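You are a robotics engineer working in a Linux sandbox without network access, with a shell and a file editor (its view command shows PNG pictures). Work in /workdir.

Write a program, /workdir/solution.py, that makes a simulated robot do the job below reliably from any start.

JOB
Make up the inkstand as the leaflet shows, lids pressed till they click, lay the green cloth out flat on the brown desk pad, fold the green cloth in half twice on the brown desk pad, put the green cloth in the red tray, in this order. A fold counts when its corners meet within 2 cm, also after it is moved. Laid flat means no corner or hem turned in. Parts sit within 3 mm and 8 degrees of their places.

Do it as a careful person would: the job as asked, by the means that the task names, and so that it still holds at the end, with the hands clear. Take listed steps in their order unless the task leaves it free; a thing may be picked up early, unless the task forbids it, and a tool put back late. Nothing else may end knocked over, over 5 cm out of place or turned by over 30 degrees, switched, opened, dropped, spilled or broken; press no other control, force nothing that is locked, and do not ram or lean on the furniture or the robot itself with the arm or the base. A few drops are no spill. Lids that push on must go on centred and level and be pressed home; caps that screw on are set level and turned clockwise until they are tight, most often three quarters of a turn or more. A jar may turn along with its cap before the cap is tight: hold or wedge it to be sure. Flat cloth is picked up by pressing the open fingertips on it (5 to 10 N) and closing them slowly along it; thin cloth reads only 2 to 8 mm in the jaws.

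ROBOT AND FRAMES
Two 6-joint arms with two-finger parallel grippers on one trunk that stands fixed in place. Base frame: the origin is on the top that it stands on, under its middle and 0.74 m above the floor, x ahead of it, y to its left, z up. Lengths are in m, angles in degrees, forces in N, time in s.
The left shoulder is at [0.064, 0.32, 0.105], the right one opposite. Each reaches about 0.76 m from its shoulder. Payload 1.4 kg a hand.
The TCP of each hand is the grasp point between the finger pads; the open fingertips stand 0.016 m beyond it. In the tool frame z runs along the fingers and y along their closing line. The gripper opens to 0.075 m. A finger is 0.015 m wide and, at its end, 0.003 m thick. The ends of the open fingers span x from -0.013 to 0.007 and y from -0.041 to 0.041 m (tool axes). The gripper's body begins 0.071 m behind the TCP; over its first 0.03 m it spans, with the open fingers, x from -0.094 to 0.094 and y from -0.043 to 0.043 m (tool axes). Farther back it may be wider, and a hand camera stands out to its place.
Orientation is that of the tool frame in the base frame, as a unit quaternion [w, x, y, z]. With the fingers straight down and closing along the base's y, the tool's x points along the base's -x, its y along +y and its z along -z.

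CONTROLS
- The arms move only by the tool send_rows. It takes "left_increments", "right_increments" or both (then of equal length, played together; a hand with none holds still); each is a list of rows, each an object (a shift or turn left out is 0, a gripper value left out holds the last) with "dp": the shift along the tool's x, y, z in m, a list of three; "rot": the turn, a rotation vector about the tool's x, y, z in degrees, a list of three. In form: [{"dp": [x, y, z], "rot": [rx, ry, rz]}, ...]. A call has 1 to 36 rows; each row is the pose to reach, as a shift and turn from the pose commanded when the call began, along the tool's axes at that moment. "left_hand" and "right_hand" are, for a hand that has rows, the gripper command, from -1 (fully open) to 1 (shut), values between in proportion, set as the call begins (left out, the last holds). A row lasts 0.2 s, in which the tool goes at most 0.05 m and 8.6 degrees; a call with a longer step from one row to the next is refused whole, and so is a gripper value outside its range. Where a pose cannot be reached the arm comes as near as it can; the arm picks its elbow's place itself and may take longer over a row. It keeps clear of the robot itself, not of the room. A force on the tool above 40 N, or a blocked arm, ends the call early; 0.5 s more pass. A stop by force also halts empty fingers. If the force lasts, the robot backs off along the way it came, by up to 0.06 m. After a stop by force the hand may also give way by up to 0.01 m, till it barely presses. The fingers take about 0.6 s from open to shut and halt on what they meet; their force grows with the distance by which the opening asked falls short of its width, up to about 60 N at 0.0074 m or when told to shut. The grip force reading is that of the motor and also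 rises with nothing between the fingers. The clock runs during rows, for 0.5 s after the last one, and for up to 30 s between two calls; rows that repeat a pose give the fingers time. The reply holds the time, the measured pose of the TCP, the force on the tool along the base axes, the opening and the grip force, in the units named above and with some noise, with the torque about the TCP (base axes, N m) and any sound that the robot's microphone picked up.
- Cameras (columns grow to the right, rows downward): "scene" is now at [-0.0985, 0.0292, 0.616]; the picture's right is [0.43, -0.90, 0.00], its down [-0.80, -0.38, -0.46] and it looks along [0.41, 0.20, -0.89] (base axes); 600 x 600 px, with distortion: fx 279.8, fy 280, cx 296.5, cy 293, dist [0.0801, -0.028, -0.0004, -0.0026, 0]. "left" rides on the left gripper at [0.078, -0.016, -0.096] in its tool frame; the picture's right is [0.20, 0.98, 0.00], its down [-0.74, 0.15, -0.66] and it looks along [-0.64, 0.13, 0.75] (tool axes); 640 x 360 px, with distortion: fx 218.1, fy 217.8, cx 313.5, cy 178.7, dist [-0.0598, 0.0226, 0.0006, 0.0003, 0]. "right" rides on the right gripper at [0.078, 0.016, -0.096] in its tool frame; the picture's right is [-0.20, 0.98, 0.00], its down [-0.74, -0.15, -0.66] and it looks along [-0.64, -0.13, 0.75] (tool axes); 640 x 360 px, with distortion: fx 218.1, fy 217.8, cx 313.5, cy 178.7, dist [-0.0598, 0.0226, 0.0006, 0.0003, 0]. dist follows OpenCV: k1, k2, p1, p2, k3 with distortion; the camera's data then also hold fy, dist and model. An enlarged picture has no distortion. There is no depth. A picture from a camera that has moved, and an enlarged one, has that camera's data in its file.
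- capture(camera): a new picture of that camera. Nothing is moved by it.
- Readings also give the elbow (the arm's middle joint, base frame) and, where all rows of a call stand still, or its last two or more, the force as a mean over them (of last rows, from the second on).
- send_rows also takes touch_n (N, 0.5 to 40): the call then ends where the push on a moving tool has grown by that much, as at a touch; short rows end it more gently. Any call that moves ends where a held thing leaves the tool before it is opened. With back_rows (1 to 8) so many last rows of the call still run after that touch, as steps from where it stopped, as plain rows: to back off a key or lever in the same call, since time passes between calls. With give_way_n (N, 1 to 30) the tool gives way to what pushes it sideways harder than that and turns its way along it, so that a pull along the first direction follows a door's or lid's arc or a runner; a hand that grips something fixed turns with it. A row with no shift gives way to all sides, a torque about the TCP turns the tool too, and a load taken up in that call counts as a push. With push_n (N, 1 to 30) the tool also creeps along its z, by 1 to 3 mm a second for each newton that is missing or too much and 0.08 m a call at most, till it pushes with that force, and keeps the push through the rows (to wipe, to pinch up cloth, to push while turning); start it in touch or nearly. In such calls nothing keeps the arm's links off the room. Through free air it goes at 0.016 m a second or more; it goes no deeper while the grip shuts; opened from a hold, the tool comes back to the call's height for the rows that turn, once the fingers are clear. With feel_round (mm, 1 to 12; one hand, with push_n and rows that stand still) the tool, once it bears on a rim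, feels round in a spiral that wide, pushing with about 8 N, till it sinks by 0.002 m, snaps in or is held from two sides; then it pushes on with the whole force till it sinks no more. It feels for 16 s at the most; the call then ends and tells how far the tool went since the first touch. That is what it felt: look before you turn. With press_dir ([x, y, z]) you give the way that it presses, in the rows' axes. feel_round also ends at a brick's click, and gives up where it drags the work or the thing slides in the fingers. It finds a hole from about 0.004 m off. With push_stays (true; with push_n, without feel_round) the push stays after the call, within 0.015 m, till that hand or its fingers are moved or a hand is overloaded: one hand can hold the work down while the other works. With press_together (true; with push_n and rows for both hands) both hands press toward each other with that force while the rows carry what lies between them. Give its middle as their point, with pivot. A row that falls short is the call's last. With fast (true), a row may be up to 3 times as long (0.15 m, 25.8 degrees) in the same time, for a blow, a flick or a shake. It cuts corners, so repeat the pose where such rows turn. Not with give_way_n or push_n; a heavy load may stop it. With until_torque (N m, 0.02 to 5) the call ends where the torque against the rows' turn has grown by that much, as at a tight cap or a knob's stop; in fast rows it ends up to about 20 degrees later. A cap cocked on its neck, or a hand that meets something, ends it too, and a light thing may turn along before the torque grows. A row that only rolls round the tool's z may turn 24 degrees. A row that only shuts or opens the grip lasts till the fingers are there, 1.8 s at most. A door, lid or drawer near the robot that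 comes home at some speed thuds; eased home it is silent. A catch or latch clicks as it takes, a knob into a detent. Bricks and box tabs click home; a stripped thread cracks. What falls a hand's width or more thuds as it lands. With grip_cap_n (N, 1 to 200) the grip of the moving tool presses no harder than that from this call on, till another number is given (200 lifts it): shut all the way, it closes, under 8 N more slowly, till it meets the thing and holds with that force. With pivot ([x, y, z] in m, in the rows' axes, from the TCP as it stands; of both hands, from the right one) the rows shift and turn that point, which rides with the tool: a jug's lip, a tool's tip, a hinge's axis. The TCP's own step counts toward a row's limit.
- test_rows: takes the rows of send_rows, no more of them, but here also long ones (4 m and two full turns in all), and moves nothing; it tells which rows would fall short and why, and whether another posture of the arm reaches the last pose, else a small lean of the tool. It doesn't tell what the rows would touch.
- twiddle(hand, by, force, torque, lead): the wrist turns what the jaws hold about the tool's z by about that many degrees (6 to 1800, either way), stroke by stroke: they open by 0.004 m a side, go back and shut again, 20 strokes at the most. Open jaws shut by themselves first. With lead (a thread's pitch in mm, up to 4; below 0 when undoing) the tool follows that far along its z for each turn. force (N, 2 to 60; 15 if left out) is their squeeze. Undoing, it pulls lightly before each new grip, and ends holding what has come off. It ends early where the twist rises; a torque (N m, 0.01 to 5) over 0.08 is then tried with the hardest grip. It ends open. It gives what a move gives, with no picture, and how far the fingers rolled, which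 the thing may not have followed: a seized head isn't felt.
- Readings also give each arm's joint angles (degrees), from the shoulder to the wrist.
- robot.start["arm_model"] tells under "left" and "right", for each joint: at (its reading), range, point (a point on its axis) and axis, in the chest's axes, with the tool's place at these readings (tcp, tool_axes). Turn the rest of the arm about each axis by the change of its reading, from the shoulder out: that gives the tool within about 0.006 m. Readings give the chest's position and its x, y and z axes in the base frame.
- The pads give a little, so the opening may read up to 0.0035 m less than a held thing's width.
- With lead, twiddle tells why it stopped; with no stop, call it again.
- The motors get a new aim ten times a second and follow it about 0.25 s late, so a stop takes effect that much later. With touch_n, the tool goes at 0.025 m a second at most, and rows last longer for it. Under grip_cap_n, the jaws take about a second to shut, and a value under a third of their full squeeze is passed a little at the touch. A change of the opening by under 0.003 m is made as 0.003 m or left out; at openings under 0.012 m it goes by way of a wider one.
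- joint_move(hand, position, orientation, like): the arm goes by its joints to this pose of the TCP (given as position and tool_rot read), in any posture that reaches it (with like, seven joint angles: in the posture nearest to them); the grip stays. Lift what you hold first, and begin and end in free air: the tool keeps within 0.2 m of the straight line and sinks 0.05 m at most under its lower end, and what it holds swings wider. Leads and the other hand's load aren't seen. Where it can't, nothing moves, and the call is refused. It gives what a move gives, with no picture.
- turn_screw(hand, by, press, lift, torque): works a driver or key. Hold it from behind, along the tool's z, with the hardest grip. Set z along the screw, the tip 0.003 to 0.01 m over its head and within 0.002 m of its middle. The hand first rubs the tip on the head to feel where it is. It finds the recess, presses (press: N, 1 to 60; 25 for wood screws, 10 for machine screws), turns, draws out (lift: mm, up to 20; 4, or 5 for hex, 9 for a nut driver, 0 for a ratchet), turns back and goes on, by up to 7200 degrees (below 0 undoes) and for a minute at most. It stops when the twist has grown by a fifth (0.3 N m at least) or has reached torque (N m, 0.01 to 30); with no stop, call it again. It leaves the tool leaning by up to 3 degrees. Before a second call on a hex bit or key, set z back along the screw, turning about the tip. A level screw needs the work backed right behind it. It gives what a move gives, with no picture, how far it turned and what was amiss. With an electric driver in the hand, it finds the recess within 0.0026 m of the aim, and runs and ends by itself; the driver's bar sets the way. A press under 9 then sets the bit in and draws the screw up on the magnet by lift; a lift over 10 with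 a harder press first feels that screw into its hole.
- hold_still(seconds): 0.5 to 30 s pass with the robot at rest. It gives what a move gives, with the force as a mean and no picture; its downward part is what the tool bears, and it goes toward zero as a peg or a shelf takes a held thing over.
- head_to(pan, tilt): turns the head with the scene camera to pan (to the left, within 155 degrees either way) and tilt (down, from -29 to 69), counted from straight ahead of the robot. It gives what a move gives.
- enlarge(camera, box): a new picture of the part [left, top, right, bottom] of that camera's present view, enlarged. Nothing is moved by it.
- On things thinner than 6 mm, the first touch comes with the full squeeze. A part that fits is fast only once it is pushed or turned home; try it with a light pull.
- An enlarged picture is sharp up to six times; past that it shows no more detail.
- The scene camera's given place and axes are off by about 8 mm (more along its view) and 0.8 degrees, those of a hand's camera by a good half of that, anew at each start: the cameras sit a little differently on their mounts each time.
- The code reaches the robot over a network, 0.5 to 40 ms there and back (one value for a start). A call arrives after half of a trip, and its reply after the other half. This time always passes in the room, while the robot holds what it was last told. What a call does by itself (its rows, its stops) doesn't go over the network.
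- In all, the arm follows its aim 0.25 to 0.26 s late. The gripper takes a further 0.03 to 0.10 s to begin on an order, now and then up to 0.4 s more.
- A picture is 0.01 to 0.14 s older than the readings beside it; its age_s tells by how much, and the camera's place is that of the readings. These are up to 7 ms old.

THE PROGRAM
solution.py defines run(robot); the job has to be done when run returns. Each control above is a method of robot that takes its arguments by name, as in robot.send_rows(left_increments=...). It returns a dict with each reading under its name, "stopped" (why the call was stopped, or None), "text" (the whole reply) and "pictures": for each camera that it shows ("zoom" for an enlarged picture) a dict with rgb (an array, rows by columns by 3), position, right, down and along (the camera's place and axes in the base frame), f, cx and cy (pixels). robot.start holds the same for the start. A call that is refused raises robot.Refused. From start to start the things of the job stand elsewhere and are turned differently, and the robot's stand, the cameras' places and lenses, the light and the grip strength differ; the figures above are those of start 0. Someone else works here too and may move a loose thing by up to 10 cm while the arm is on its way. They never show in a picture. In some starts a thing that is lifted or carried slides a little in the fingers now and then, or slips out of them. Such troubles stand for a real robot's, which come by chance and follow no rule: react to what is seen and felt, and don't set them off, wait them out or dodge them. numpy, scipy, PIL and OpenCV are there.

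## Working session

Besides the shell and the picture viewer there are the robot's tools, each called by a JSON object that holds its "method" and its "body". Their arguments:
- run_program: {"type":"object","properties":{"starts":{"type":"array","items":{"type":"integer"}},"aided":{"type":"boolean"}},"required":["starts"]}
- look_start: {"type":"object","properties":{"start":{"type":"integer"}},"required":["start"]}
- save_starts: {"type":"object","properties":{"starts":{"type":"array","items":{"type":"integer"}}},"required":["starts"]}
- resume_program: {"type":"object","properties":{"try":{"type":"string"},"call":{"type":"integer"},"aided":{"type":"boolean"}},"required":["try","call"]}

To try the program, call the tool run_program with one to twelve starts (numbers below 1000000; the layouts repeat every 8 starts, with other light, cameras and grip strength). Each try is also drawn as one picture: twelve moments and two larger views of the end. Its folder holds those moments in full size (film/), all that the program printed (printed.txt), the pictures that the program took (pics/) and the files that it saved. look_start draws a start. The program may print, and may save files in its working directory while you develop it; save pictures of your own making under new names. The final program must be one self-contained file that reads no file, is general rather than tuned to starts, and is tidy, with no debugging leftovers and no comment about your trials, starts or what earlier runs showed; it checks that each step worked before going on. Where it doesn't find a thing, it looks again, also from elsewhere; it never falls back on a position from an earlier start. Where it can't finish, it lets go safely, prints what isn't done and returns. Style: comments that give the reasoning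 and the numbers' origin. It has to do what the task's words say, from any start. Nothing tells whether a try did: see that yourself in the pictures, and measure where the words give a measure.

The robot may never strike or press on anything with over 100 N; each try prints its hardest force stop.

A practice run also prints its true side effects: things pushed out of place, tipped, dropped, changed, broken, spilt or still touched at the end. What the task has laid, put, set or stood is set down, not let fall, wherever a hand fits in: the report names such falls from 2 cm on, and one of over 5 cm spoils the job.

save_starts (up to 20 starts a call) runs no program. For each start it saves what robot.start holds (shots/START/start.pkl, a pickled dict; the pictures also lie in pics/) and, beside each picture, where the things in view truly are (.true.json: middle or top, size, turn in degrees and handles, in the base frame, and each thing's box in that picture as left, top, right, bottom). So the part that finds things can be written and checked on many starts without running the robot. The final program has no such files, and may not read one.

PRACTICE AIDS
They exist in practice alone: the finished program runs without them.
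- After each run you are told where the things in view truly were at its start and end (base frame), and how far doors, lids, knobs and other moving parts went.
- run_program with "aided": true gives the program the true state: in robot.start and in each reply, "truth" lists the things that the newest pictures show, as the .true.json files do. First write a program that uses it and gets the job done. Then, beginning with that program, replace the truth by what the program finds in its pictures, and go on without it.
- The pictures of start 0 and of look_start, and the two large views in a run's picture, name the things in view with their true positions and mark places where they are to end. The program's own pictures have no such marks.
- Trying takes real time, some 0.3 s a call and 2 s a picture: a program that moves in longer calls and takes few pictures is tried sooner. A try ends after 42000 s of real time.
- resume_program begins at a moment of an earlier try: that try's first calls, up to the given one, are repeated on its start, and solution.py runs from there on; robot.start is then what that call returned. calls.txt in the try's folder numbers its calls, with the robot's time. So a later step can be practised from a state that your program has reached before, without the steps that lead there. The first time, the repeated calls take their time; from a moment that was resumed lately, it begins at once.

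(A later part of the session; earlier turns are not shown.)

View /workdir/pics/m.png

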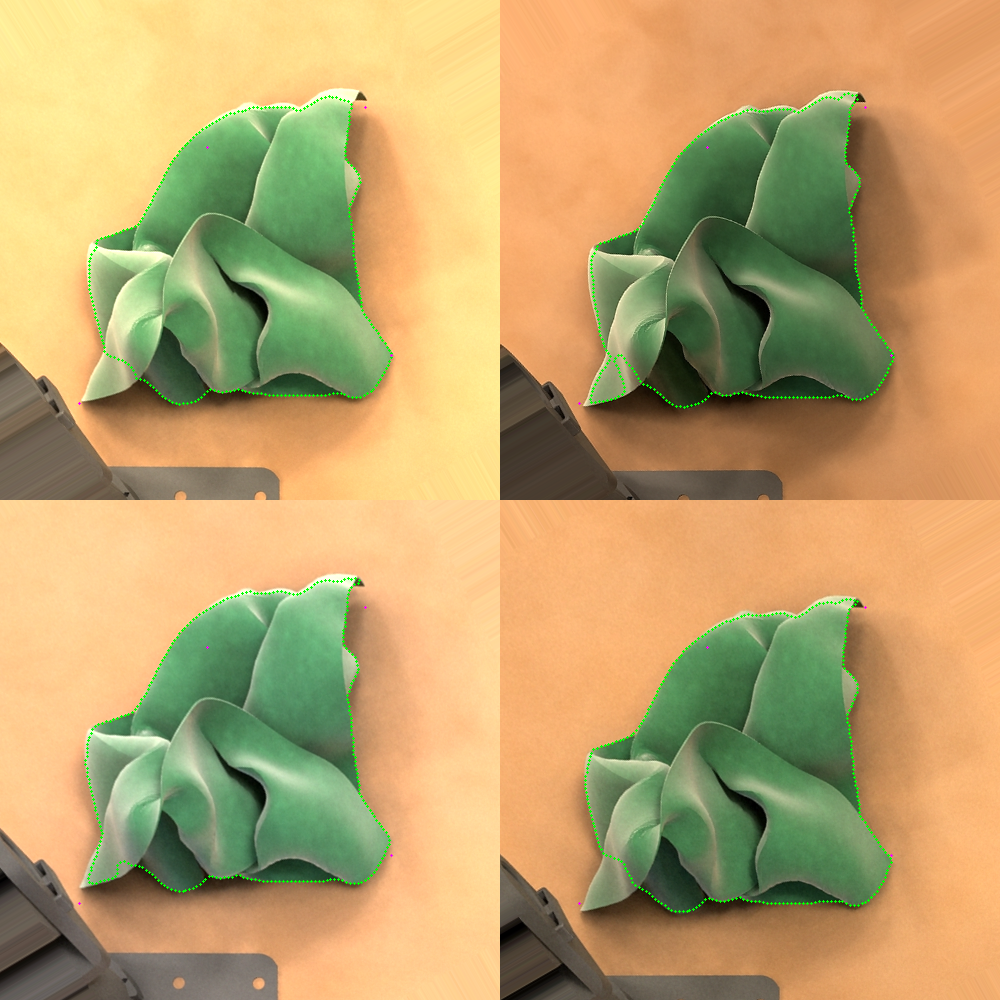

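```bash
cd /workdir && cat src/f_ink.py src/g_ink.py src/exp_ink.txt
```

```text
# ------------------------------------------------------- inkstand: shapes

# All sizes were measured in calibrated pictures. The base's x runs along it, its rail is at +y.
BASE_TOP, BASE_SIZE = 0.024, (0.236, 0.080)
BASE_OUTLINE = np.concatenate(
    [segment([-0.118, -0.04, BASE_TOP], [0.118, -0.04, BASE_TOP], 60), arc(0, 0, BASE_TOP, 0.0128, 24, 0, -360),
     segment([0.118, -0.04, BASE_TOP], [0.118, 0.02, BASE_TOP], 16),
     segment([-0.118, 0.02, BASE_TOP], [-0.118, -0.04, BASE_TOP], 16)]
    + [polygon(rectangle(x, 0, BASE_TOP, 0.0396, 0.0396)[::-1], 10) for x in (-0.048, 0.048)]
    + [arc(x, 0, BASE_TOP, 0.0108, 24, 0, -360) for x in (-0.098, 0.098)])
PALE_WOOD = np.array([0.8, 0.7, -0.5])  # brighter and yellower than both the holes and the desk
BASE_MARK = ('base', BASE_OUTLINE, PALE_WOOD, 0.25)
HOLE_FLOOR, TRAY_FLOOR = 0.012, 0.005
WORK = Plan((0.0, 0.28), (0.44, 0.80), 0.002)  # the desk beside the left arm
# What sets a part off from its ground, as weights for the logarithms of red, green and blue.
TINTS = {'red': [1.0, -0.6, -0.4], 'blue': [-1.0, 0.1, 0.9], 'gold': [0.5, 0.5, -1.0],
         'copper': [1.0, -0.5, -0.5], 'steel': [0.0] * 3, 'glossy': [0.0] * 3}


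def colours(view):
    """How surely each pixel has each colour; the ramps lie between the hues measured on the things."""
    hue, bright = hues(view, 0.8), np.log(blur(view.rgb.max(-1), 0.8) + 3)
    grey = (length(hue) < 0.4) & (bright > np.median(bright))
    a, b = np.moveaxis(hue - (commonest(hue[grey], 0.04) if grey.any() else 0), -1, 0)
    bright -= np.percentile(bright, 70)

    def ramp(value, start, end):
        return np.clip((value - start) / (end - start), 0, 1).astype(np.float32)

    lit = ramp(bright, -1.7, -1.3)
    return {'red': ramp(a + b, 0.15, 0.35) * ramp(a, 0.15, 0.3) * lit, 'blue': ramp(b - a, 0.2, 0.35) * lit,
            'gold': ramp(-b - a, 0.25, 0.45) * lit, 'copper': ramp(a, 0.35, 0.48) * ramp(a + b, 0.45, 0.25) * lit,
            'dark': ramp(bright, -0.5, -1.0), 'steel': ramp(np.hypot(a, b), 0.35, 0.2) * ramp(bright, -0.6, -0.2)}


class Part:
    """A part of the inkstand: its shape (in mm), where it is and where it belongs.

    slot is its place along the base; host is the part that it goes on or in, if not the base.
    """

    def __init__(self, kind, colour, slot, host=None):
        self.kind, self.slot, self.host = kind, slot, host
        self.name = '%s %s' % (colour, kind)
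        self.where, self.seated = None, False
        self.entry, self.home = BASE_TOP, HOLE_FLOOR  # heights of its foot on entering and when home
        self.edges = []  # inner edges that show besides its outline
        # Each sign is a colour, whether it must or must not show, and the points where.
        if kind == 'inkwell':
            self.width, self.height, self.grasp = 0.038, 0.043, 0.017
            self.body = np.r_[rectangle(0, 0, 0, 0.0374, 0.0374), rectangle(0, 0, 0.0338, 0.0374, 0.0374)]
            self.edges = [('glossy', lathe((9.75, 34), (9.75, 41.3))), ('glossy', lathe((6.9, 43.1)))]
            self.signs = [(colour, 1, lathe((16, 4), (16, 30))), (colour, 0, lathe((5, 41))), (colour, 0, lathe((42, 17)))]
        elif kind == 'lid':
            self.width, self.height, self.grasp = 0.028, 0.019, 0.003
            self.body = lathe((13.9, 0), (13.9, 14.3), (11, 16.6), (6, 18.3), (1, 19))
            self.signs = [(colour, 1, lathe((11, 3), (11, 13), (4, 10))), (colour, 0, lathe((24, 9)))]
            self.entry, self.home = HOLE_FLOOR + 0.043, HOLE_FLOOR + 0.034
        elif kind == 'socket':
            self.width, self.height, self.grasp = 0.020, 0.034, 0.017
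            self.body = lathe((9.4, 0), (10, 3), (10, 34))
            self.edges = [('glossy', lathe((10, 34))), ('glossy', lathe((6, 34)))]
            self.signs = [(colour, 1, lathe((8.2, 34))), ('dark', 1, lathe((4, 34)))]
        elif kind == 'shaker':
            self.width, self.height, self.grasp = 0.024, 0.045, 0.021
            self.body = lathe((11.4, 0), (11.9, 2), (11.9, 40), (8.4, 44.8))
            self.signs = [(colour, 1, lathe((9, 4), (9, 22), (8, 40))), (colour, 0, lathe((22, 22)))]
        else:
            self.width, self.height, self.grasp = 0.012, 0.122, 0.062
            self.body = lathe((5.2, 26), (6, 45), (6, 95), (3.6, 119), (1.5, 121.6))
            self.signs = [(colour, 1, lathe((3, 45), (3, 70), (3, 95), (1, 115))), (colour, 0, lathe((16, 55), (14, 100)))]
            self.entry, self.home = HOLE_FLOOR + 0.034, HOLE_FLOOR + 0.006
        self.edges = [(colour, self.body)] + self.edges

    def balls(self, where=(0, 0, 0)):
        radius = min(self.width / 2, 0.009)
        spots = rectangle(0, 0, 0, *[self.width - 2 * radius] * 2) * (1.1 if self.kind == 'inkwell' else 0.75)
        levels = np.linspace(radius, self.height - radius, 2 + int(self.height / 0.02))
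        return np.c_[placed(np.concatenate([at(spots, z) for z in levels]), where), np.full(4 * len(levels), radius)]

    def likeness(self, view, shades, spots):
        """From 0 to 1, how much the picture looks as if the part stood on each of these spots."""
        score = 1.0
        for colour, wanted, points in self.signs:
            uv = view.project(spots[..., None, :] + points[::6])
            share = sample(shades[colour], uv) * view.inside(uv)
            score = score * (share.mean(-1) ** 2 if wanted else 1 - share.mean(-1))
        return score

    def fit(self, view, hidden, where, sd, frame=(np.zeros(3), np.eye(3))):
        """Lay the part's edges on a picture, starting from a place that is given in some frame."""
        def pixels(points, x):
            return view.project(placed(points, x) @ frame[1].T + frame[0])

        outline = np.concatenate([contour(body, pixels(body, where), 48) for _, body in self.edges])
        tints = np.repeat([TINTS[colour] for colour, _ in self.edges], 48, 0)
        return EdgeFit(view, lambda x: pixels(outline, x), where, np.diag(np.square(sd)), tints, hidden, 0.3)

    def sightings(self, view, hidden):
        """Fits of parts like this one that stand in a picture; where it is expected, less proof will do."""
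        shades = {colour: shade * (1 - hidden) for colour, shade in colours(view).items()}
        score, found = blur(self.likeness(view, shades, at(WORK.xy, TRAY_FLOOR)), 0.7), []
        square, lean = self.kind == 'inkwell', 2.5 if self.kind == 'pen' else 0.01  # pens have play in their holes
        sd = np.array([0.002, 0.002, 10 if square else 0.01, 0.0002, lean, lean])
        for _ in range(3):
            spot, sure = WORK.xy[np.unravel_index(score.argmax(), score.shape)], score.max()
            if sure < 0.08:
                break
            score[length(WORK.xy - spot) < 0.025] = 0
            fit = max((self.fit(view, hidden, [*spot, yaw, TRAY_FLOOR, 0, 0], sd)
                       for yaw in ((0, 30, 60) if square else (0,))), key=lambda fit: fit.count)
            fit = self.fit(view, hidden, fit.x, sd * 0.5)
            expected = self.where is not None and length(self.where[:2] - fit.x[:2]) < 0.01
            if fit.share + sure < 1.0: LOG('   sight', self.name, fit.x[:3], 'sure %.2f share %.2f' % (sure, fit.share), expected, ERR(self, fit.x))
            if fit.share + sure > (0.6 if expected else 0.9) and fit.found.mean() > (0.35 if expected else 0.5):
                found.append(fit)
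        return found


# ----------------------------------------------------- inkstand: assembly

# Places (x, y, yaw) from which the hand looks over the desk, as high as it gets with its fingers down.
LOOKOUTS = [(0.33, 0.54, 0), (0.25, 0.55, 0), (0.10, 0.55, 0), (0.30, 0.56, 90), (0.28, 0.44, 90),
            (0.15, 0.68, 10), (0.12, 0.50, 90), (0.33, 0.42, -30), (0.25, 0.65, 45)]
LOOKOUT_HEIGHT = 0.17


def leaflet_parts():
    """The parts in the leaflet's order. With the rail behind, it has blue on the left and red on the right."""
    wells = [Part('inkwell', 'red', 0.048), Part('inkwell', 'blue', -0.048)]
    sockets = [Part('socket', 'steel', 0.098), Part('socket', 'steel', -0.098)]
    lids = [Part('lid', 'gold', well.slot, well) for well in wells]
    pens = [Part('pen', colour, socket.slot, socket) for colour, socket in zip(('red', 'blue'), sockets)]
    return wells + lids + sockets + [Part('shaker', 'copper', 0.0)] + pens


class Inkstand:
    """Makes up the inkstand with the left arm, the only one that reaches it."""

    def __init__(self, rig):
        self.rig, self.arm, self.parts = rig, rig.left, leaflet_parts()
        self.base = self.carried = None

    def note(self, part, where):
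        part.where = where
        self.rig.obstacles.pop(part, None)
        if where is not None:
            self.rig.obstacles[part] = part.balls(where)

    def note_base(self, where):
        self.base = where
        for part in self.parts:
            if part.seated:
                self.note(part, self.seat(part, part.home))

    def seat(self, part, z):
        return np.r_[placed([part.slot, 0, 0], self.base)[:2], self.base[2], z, 0, 0]

    def bulk(self):
        """Points around the carried part, in the tool's axes."""
        part = self.carried
        return np.r_[at(part.body, 0), part.body, [[0, 0, part.height]]] @ self.held[1].T + self.held[0]

    def behind_hand(self, view):
        hidden = self.arm.fingers_in(view)
        if self.carried:
            hidden = np.maximum(hidden, grown(silhouette(self.arm.from_tool(view), self.bulk()), 4))
        return hidden

    def behind_seated(self, view, base):
        hidden = self.behind_hand(view)
        for part in self.parts:
            if part.seated and base is not None:
                cover = placed(placed(part.body, (part.slot, 0, 0, part.home)), base)
                hidden = np.maximum(hidden, grown(silhouette(view, np.r_[cover, at(cover, BASE_TOP)]), 4))
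        return hidden

    def fit_base(self, view, where, sd):
        hidden = self.behind_seated(view, where)
        return EdgeFit(view, lambda x: view.project(placed(BASE_OUTLINE, x)), np.r_[where[:3], 0, 0, 0],
                       np.diag(np.square([sd, sd, sd * 400, 0.0007, 0.25, 0.25])), PALE_WOOD, hidden, 0.25)

    def sight_base(self, view):
        where, score = locate(view, BASE_OUTLINE, BASE_TOP, PALE_WOOD, 0.25, WORK, np.arange(0, 360, 2.0))
        fit = max((self.fit_base(view, where + [0, 0, flip], 0.002) for flip in (0, 180)), key=lambda fit: fit.count)
        DEBUG_FIT('base %.2f' % score, fit)
        if fit.count > 80 and fit.share > 0.75:
            self.note_base(fit.x)

    def sight_parts(self, view, name):
        """Note where the loose parts of this name stand; returns those that the picture shows."""
        loose, seen = [part for part in self.parts if part.name == name and not part.seated], []
        for fit in loose[0].sightings(view, self.behind_seated(view, self.base)):
            on_base = self.base is not None and (
                np.abs((fit.x[:2] - self.base[:2]) @ rot('z', self.base[2])[:2, :2]) < np.divide(BASE_SIZE, 2) + 0.008).all()
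            if loose and not on_base:
                part = min(loose, key=lambda part: 0.015 if part.where is None else length(part.where[:2] - fit.x[:2]))
                self.note(part, fit.x)
                loose.remove(part)
                seen.append(part)
        return seen

    def survey(self, wanted=()):
        """Look around until the base and the wanted parts are found."""
        for lookout in LOOKOUTS + [None]:
            missing = sorted({part.name for part in wanted if part.where is None})
            if not missing and self.base is not None:
                return
            if lookout is None:
                raise Trouble('the %s is not to be found' % (missing + ['base'])[0])
            self.arm.go(*self.arm.raised((at(lookout, 0.0), down(lookout[2])), LOOKOUT_HEIGHT),
                        opening=None if self.carried else FULL_OPENING)
            view = self.arm.look()
            if self.base is None:
                self.sight_base(view)
            for name in missing:
                self.sight_parts(view, name)
            if len(wanted) == 1: SAVE('survey', view.rgb); LOG('survey', lookout, TRUE(wanted[0]))

    def gripping(self, part, where, yaw, pitch, rise=0.0):
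        """The hand's pose on a part, with the lower corners of its fingers at the part's grasp height."""
        R = down(yaw, pitch)
        low = min((R @ [x, 0, TIP])[2] for x in (HEEL, TOE))
        spot = placed([0, 0, part.grasp], where)
        return at(spot - R @ [-0.001, 0, 0.008], spot[2] - low + rise), R

    def plan(self, part):
        """The hand's pitch and its yaws at the tray and at the base that leave the most room at both."""
        arm, seat, opening = self.arm, self.seat(part, part.home), part.width + 0.016
        hidden = {key: self.rig.obstacles.pop(key) for key in (part, part.host) if key in self.rig.obstacles}

        def comfort(where, yaw, pitch):
            ease = min(arm.ease(self.gripping(part, where, yaw, pitch, rise), None, opening) for rise in (0, 0.025, 0.05))
            return min(ease, 1.5) - (wrap(yaw - arm.outward(where)) / 200) ** 2 - (pitch / 35) ** 2

        options = []
        for pitch in range(-15, 36, 5):
            if part.kind == 'inkwell':
                twist = wrap(seat[2] - part.where[2], 90)
                pairs = [(yaw, yaw + twist) for yaw in part.where[2] + np.arange(0, 360, 90)]
            else:
                pairs = [[max(arm.outward(where) + np.arange(-100, 101, 10), key=lambda yaw: comfort(where, yaw, pitch))
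                          for where in (part.where, seat)]]
            options += [(min(comfort(part.where, a, pitch), comfort(seat, b, pitch)), pitch, a, b) for a, b in pairs]
        self.rig.obstacles.update(hidden)
        LOG('plan', part.name, np.round(max(options), 2))
        if max(options)[0] < -0.5:
            raise Trouble('the hand cannot get at the %s' % part.name)
        return max(options)[1:]

    def grasp(self, part, yaw):
        """Come down on a part, grip it and lift it."""
        arm = self.arm
        arm.move(*self.gripping(part, part.where, yaw, self.pitch), 0.015)
        arm.grip(0.0, 6, grip_cap_n=58)
        self.origin, self.first_yaw = part.where, yaw
        self.note(part, None)
        LOG('picked', part.name, arm.width, ERR(part, self.origin))
        if not -0.0045 < arm.width - part.width < 0.002:  # the pads give by up to 3.5 mm
            raise Trouble('the fingers have missed the %s' % part.name)
        # The part's frame in the tool's axes, turned so that its x runs along the fingers' faces.
        (p, R), (foot, axes) = arm.pose, pose_of(self.origin)
        lean = np.degrees(axes[:2, 2] @ toward(yaw))  # across the fingers they have set it upright
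        self.carried, self.held = part, (R.T @ (foot - p) * [1, 0, 1], R.T @ rot('z', yaw) @ rot('y', lean))
        arm.load = carried(part.balls(), self.held)
        self.rise()

    def rise(self):
        self.rig.travel({self.arm: [self.arm.raised(self.arm.goal, rise) for rise in (0.04, 0.072)]}, 0.015)

    def release(self, part):
        arm = self.arm
        arm.follow([(arm.goal[0] + UP * 0.002, arm.goal[1])] * 4, part.width + 0.012, rest=0)
        self.carried, arm.load = None, arm.load[:0]
        self.rise()

    def pick(self, part):
        """Fetch a loose part. It may have been moved meanwhile, so it is sighted again from just above."""
        arm = self.arm
        for _ in range(4):
            self.survey([part])
            before, (self.pitch, yaw, self.yaw) = part.where, self.plan(part)
            arm.go(*arm.raised(self.gripping(part, before, yaw, self.pitch), 0.072), opening=part.width + 0.016)
            view = arm.look()
            if part not in self.sight_parts(view, part.name):
                SAVE('unseen', view.rgb); LOG('unseen', TRUE(part))
                self.note(part, None)
            elif length(part.where[:2] - before[:2]) < 0.008:
                return self.grasp(part, yaw + wrap(part.where[2] - before[2], 90))
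        raise Trouble('the %s is not where it was seen' % part.name)

    def bearing(self, part, foot):
        """The hand's pose that holds the part upright with its foot at this point."""
        yaw = self.base[2] + 90 * round((self.yaw - self.base[2]) / 90) if part.kind == 'inkwell' else self.yaw
        R = rot('z', yaw) @ self.held[1].T
        return foot - R @ self.held[0], R

    def foot(self):
        p, R = self.arm.pose
        return p + R @ self.held[0]

    def measure_held(self, part, view):
        """See how the part sits in the fingers. If it is not as it was gripped, it has slid along them."""
        local, hidden = self.arm.from_tool(view), self.arm.fingers_in(view, 0.001)
        fit, slid = (part.fit(local, hidden, np.zeros(6), sd, self.held) for sd in
                     ([0.0015, 0.0005, 0.5, 0.0015, 0.2, 0.3], [0.003, 0.0005, 0.5, 0.006, 0.2, 3.0]))
        LOG('held', (fit.x * [1000, 1000, 1, 1000, 1, 1]).round(1), '%.2f %.2f' % (fit.share, slid.share), fit.count, slid.count, ERR(part, np.r_[self.foot()[:2], 0, self.foot()[2]]))
        if slid.count > 1.3 * fit.count and slid.share > 0.6:
            fit = slid
            DEBUG_FIT('slid', fit); LOG('SLID', (fit.x * [1000, 1000, 1, 1000, 1, 1]).round(1))
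        if fit.share > 0.5:
            shift, twist = pose_of(fit.x)
            self.held = (self.held[0] + self.held[1] @ shift, self.held[1] @ twist)
        else: DEBUG_FIT('badheld', fit)

    def come_over(self, part):
        """Carry the part to above its seat, making sure that the base is still there."""
        arm = self.arm
        for _ in range(3):
            self.survey()
            arm.go(*arm.raised(self.bearing(part, at(self.seat(part, 0), 0)), 0.08))
            fit = self.fit_base(arm.look(), self.base, 0.002)
            if fit.count >= 20 and fit.share > 0.7:
                return self.note_base(fit.x)
            DEBUG_FIT('nobase', fit)
            self.base = None
        raise Trouble('the base is not where it was seen')

    def take_aim(self, part):
        """Measure the held part and its seat in one picture, so that the arm's errors drop out."""
        arm, (p, R), seat = self.arm, self.arm.pose, self.seat(part, part.entry)
        view = arm.look(np.r_[self.bulk(), (placed(rectangle(0, 0, 0, 0.05, 0.05), seat) - p) @ R], 4)
        self.measure_held(part, view)
        if part.host:
            fit = part.host.fit(view, self.behind_hand(view), self.seat(part, HOLE_FLOOR),
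                                [0.001, 0.001, 0.7, 0.0005, 0.2, 0.2])
            entry = placed([0, 0, part.entry - HOLE_FLOOR], fit.x)
        else:
            fit = self.fit_base(view, self.base, 0.001)
            entry = placed([part.slot, 0, part.entry], fit.x)
        if fit.share < 0.6: DEBUG_FIT('badseat', fit)
        return (entry if fit.share > 0.6 else pose_of(seat)[0]), view.p

    def steer(self, part, points):
        """Lead the part's foot through points, making up for what the joints' friction holds back."""
        extra = np.zeros(3)
        for point in points:
            self.arm.move(*self.bearing(part, point + extra), 0.004, free=False)
            extra[:2] += 0.8 * (point - self.foot())[:2]

    def insert(self, part):
        """Put the carried part into its seat; it counts as in when it has sunk by half of the way."""
        arm, early = self.arm, 0.0
        for _ in range(3):
            arm.move(*self.bearing(part, at(self.seat(part, 0), part.entry + 0.02)), 0.015)
            entry, eye = self.take_aim(part)
            # One picture leaves open how far off things are. Meeting the rim too early or late tells it.
            aim = entry + early * (eye - entry) / (eye - entry)[2]
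            self.steer(part, [aim + rise * UP for rise in (0.010, 0.005, 0.002)])
            press(arm, 8, 7)
            rim, enough = self.foot()[2], aim[2] - (part.entry - part.home) / 2
            LOG('  push', ((self.foot() - aim) * 1000).round(1))
            if rim > enough:
                arm.look(); LOG('  RIM', TRUE(part, True), 'yaw %.0f' % self.yaw)
                try:
                    push(arm, [arm.goal] * 7, 8, feel_round=4)
                except Trouble:  # it also stops on finding the hole
                    if arm.width < part.width / 2:
                        raise
                press(arm, 8, 7)
                LOG('  feel', ((self.foot() - aim) * 1000).round(1))
                enough = rim - (part.entry - part.home) / 2
            if self.foot()[2] < enough:
                return
            early = np.clip(rim - entry[2], -0.003, 0.008)
        raise Trouble('the %s does not go in' % part.name)

    def click(self, part):
        """Press a lid home: first as it is held, and should the fingers slide, with their tips on its top."""
        arm, rig = self.arm, self.rig
        top = self.foot() + part.height * UP
        for _ in range(3):
            if not rig.clicked:
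                push(arm, [arm.goal] * 6, 30)
        LOG('  lid', rig.clicked, ((self.foot() - top + part.height * UP) * 1000).round(1))
        self.release(part)
        if not rig.clicked:
            R = arm.lean(top, self.yaw)[1]
            arm.move(top + 0.01 * UP - R @ [(TOE + HEEL) / 2, 0, TIP], R, 0.012, opening=0.0)
            press(arm, 8)
            for _ in range(3):
                if not rig.clicked:
                    push(arm, [arm.goal] * 6, 30)
            LOG('  top', rig.clicked, ((arm.tips - top) * 1000).round(1))
            self.rise()

    def place(self, part):
        arm = self.arm
        self.come_over(part)
        self.rig.clicked = False
        self.insert(part)
        where = np.r_[self.foot()[:2], self.base[2], part.home, 0, 0]
        if part.kind == 'lid':
            self.click(part)
        else:
            self.release(part)
        view = arm.look()
        fit = part.fit(view, arm.fingers_in(view), where, [0.0012, 0.0012, 1, 0.003, 1.5, 1.5])
        if fit.share < 0.5: DEBUG_FIT('after', fit)
        part.seated = True
        self.note_base(self.base)
        LOG('placed', part.name, 'share %.2f z %.4f' % (fit.share, fit.x[3]), fit.x[4:].round(), TRUE(part, True))

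    def back_off(self, part):
        """After a mishap, stand a part that is still held where it came from, and take the hand up."""
        arm = self.arm
        if self.carried and arm.width > part.width / 2:
            if self.foot()[2] < 0.07:
                self.rise()
            R = rot('z', self.first_yaw) @ self.held[1].T
            pose = (pose_of(self.origin)[0] + 0.004 * UP - R @ self.held[0], R)
            arm.go(*arm.raised(pose, 0.07))
            arm.move(*pose, 0.012)
            press(arm, 5)
        if arm.tips[2] < 0.09:
            self.release(part)
        self.carried, arm.load = None, arm.load[:0]

    def make_up(self):
        for part in self.parts:
            for _ in range(5):
                try:
                    self.pick(part)
                    self.place(part)
                    break
                except Trouble as trouble:
                    SAVE('trouble', self.arm.look().rgb)
                    LOG('TROUBLE', trouble, self.arm.width, self.arm.tips, TRUE(part))
                    self.back_off(part)
                    if 'not to be found' in str(trouble): break
def main(robot):
    rig = Rig(Spy(robot)); L, R = rig.left, rig.right
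    rig.turn_head(30, 60); learn_pad(rig)
    rig.model.observe(['pad'], lambda x: (x - [0.2, 0.215, 0]) / [1e-4, 1e-4, 0.01])
    L.swing([0.10, 0.56, 0.26], down(165, 35, -25)); SAVE('leaf', L.look().rgb)
    L.swing([0.16, 0.58, 0.20], down(70, 30))
    L.swing([0.36, 0.33, 0.20], down(0, 25))
    L.swing([0.32, 0.31, 0.05], down(0)); LOG(learn_fingertips(L))
    for p, o in [([0.33, 0.28, 0.13], (-85, 0)), ([0.18, 0.10, 0.15], (-100, 10)), ([0.31, 0.12, 0.14], (-45, 5)), ([0.31, 0.30, 0.16], (30, 0))]:
        L.swing(p, down(*o)); learn_from(L, [PAD_MARK])
    ink = Inkstand(rig); ink.survey(ink.parts)
    rig.model.add('base', ink.base[:3], [0.005, 0.005, 1.5])
    for u, z, yaw, pitch in [(0.0, 0.09, -60, 0), (0.02, 0.08, 0, 0), (-0.01, 0.10, 50, 0), (0.08, 0.09, 0, 12)]:
        L.go(placed([u, 0, z], ink.base), down(L.outward(ink.base) + yaw, pitch)); learn_from(L, [BASE_MARK])
    ink.base = np.r_[rig.model['base'], 0, 0, 0]
    ink.make_up()
```

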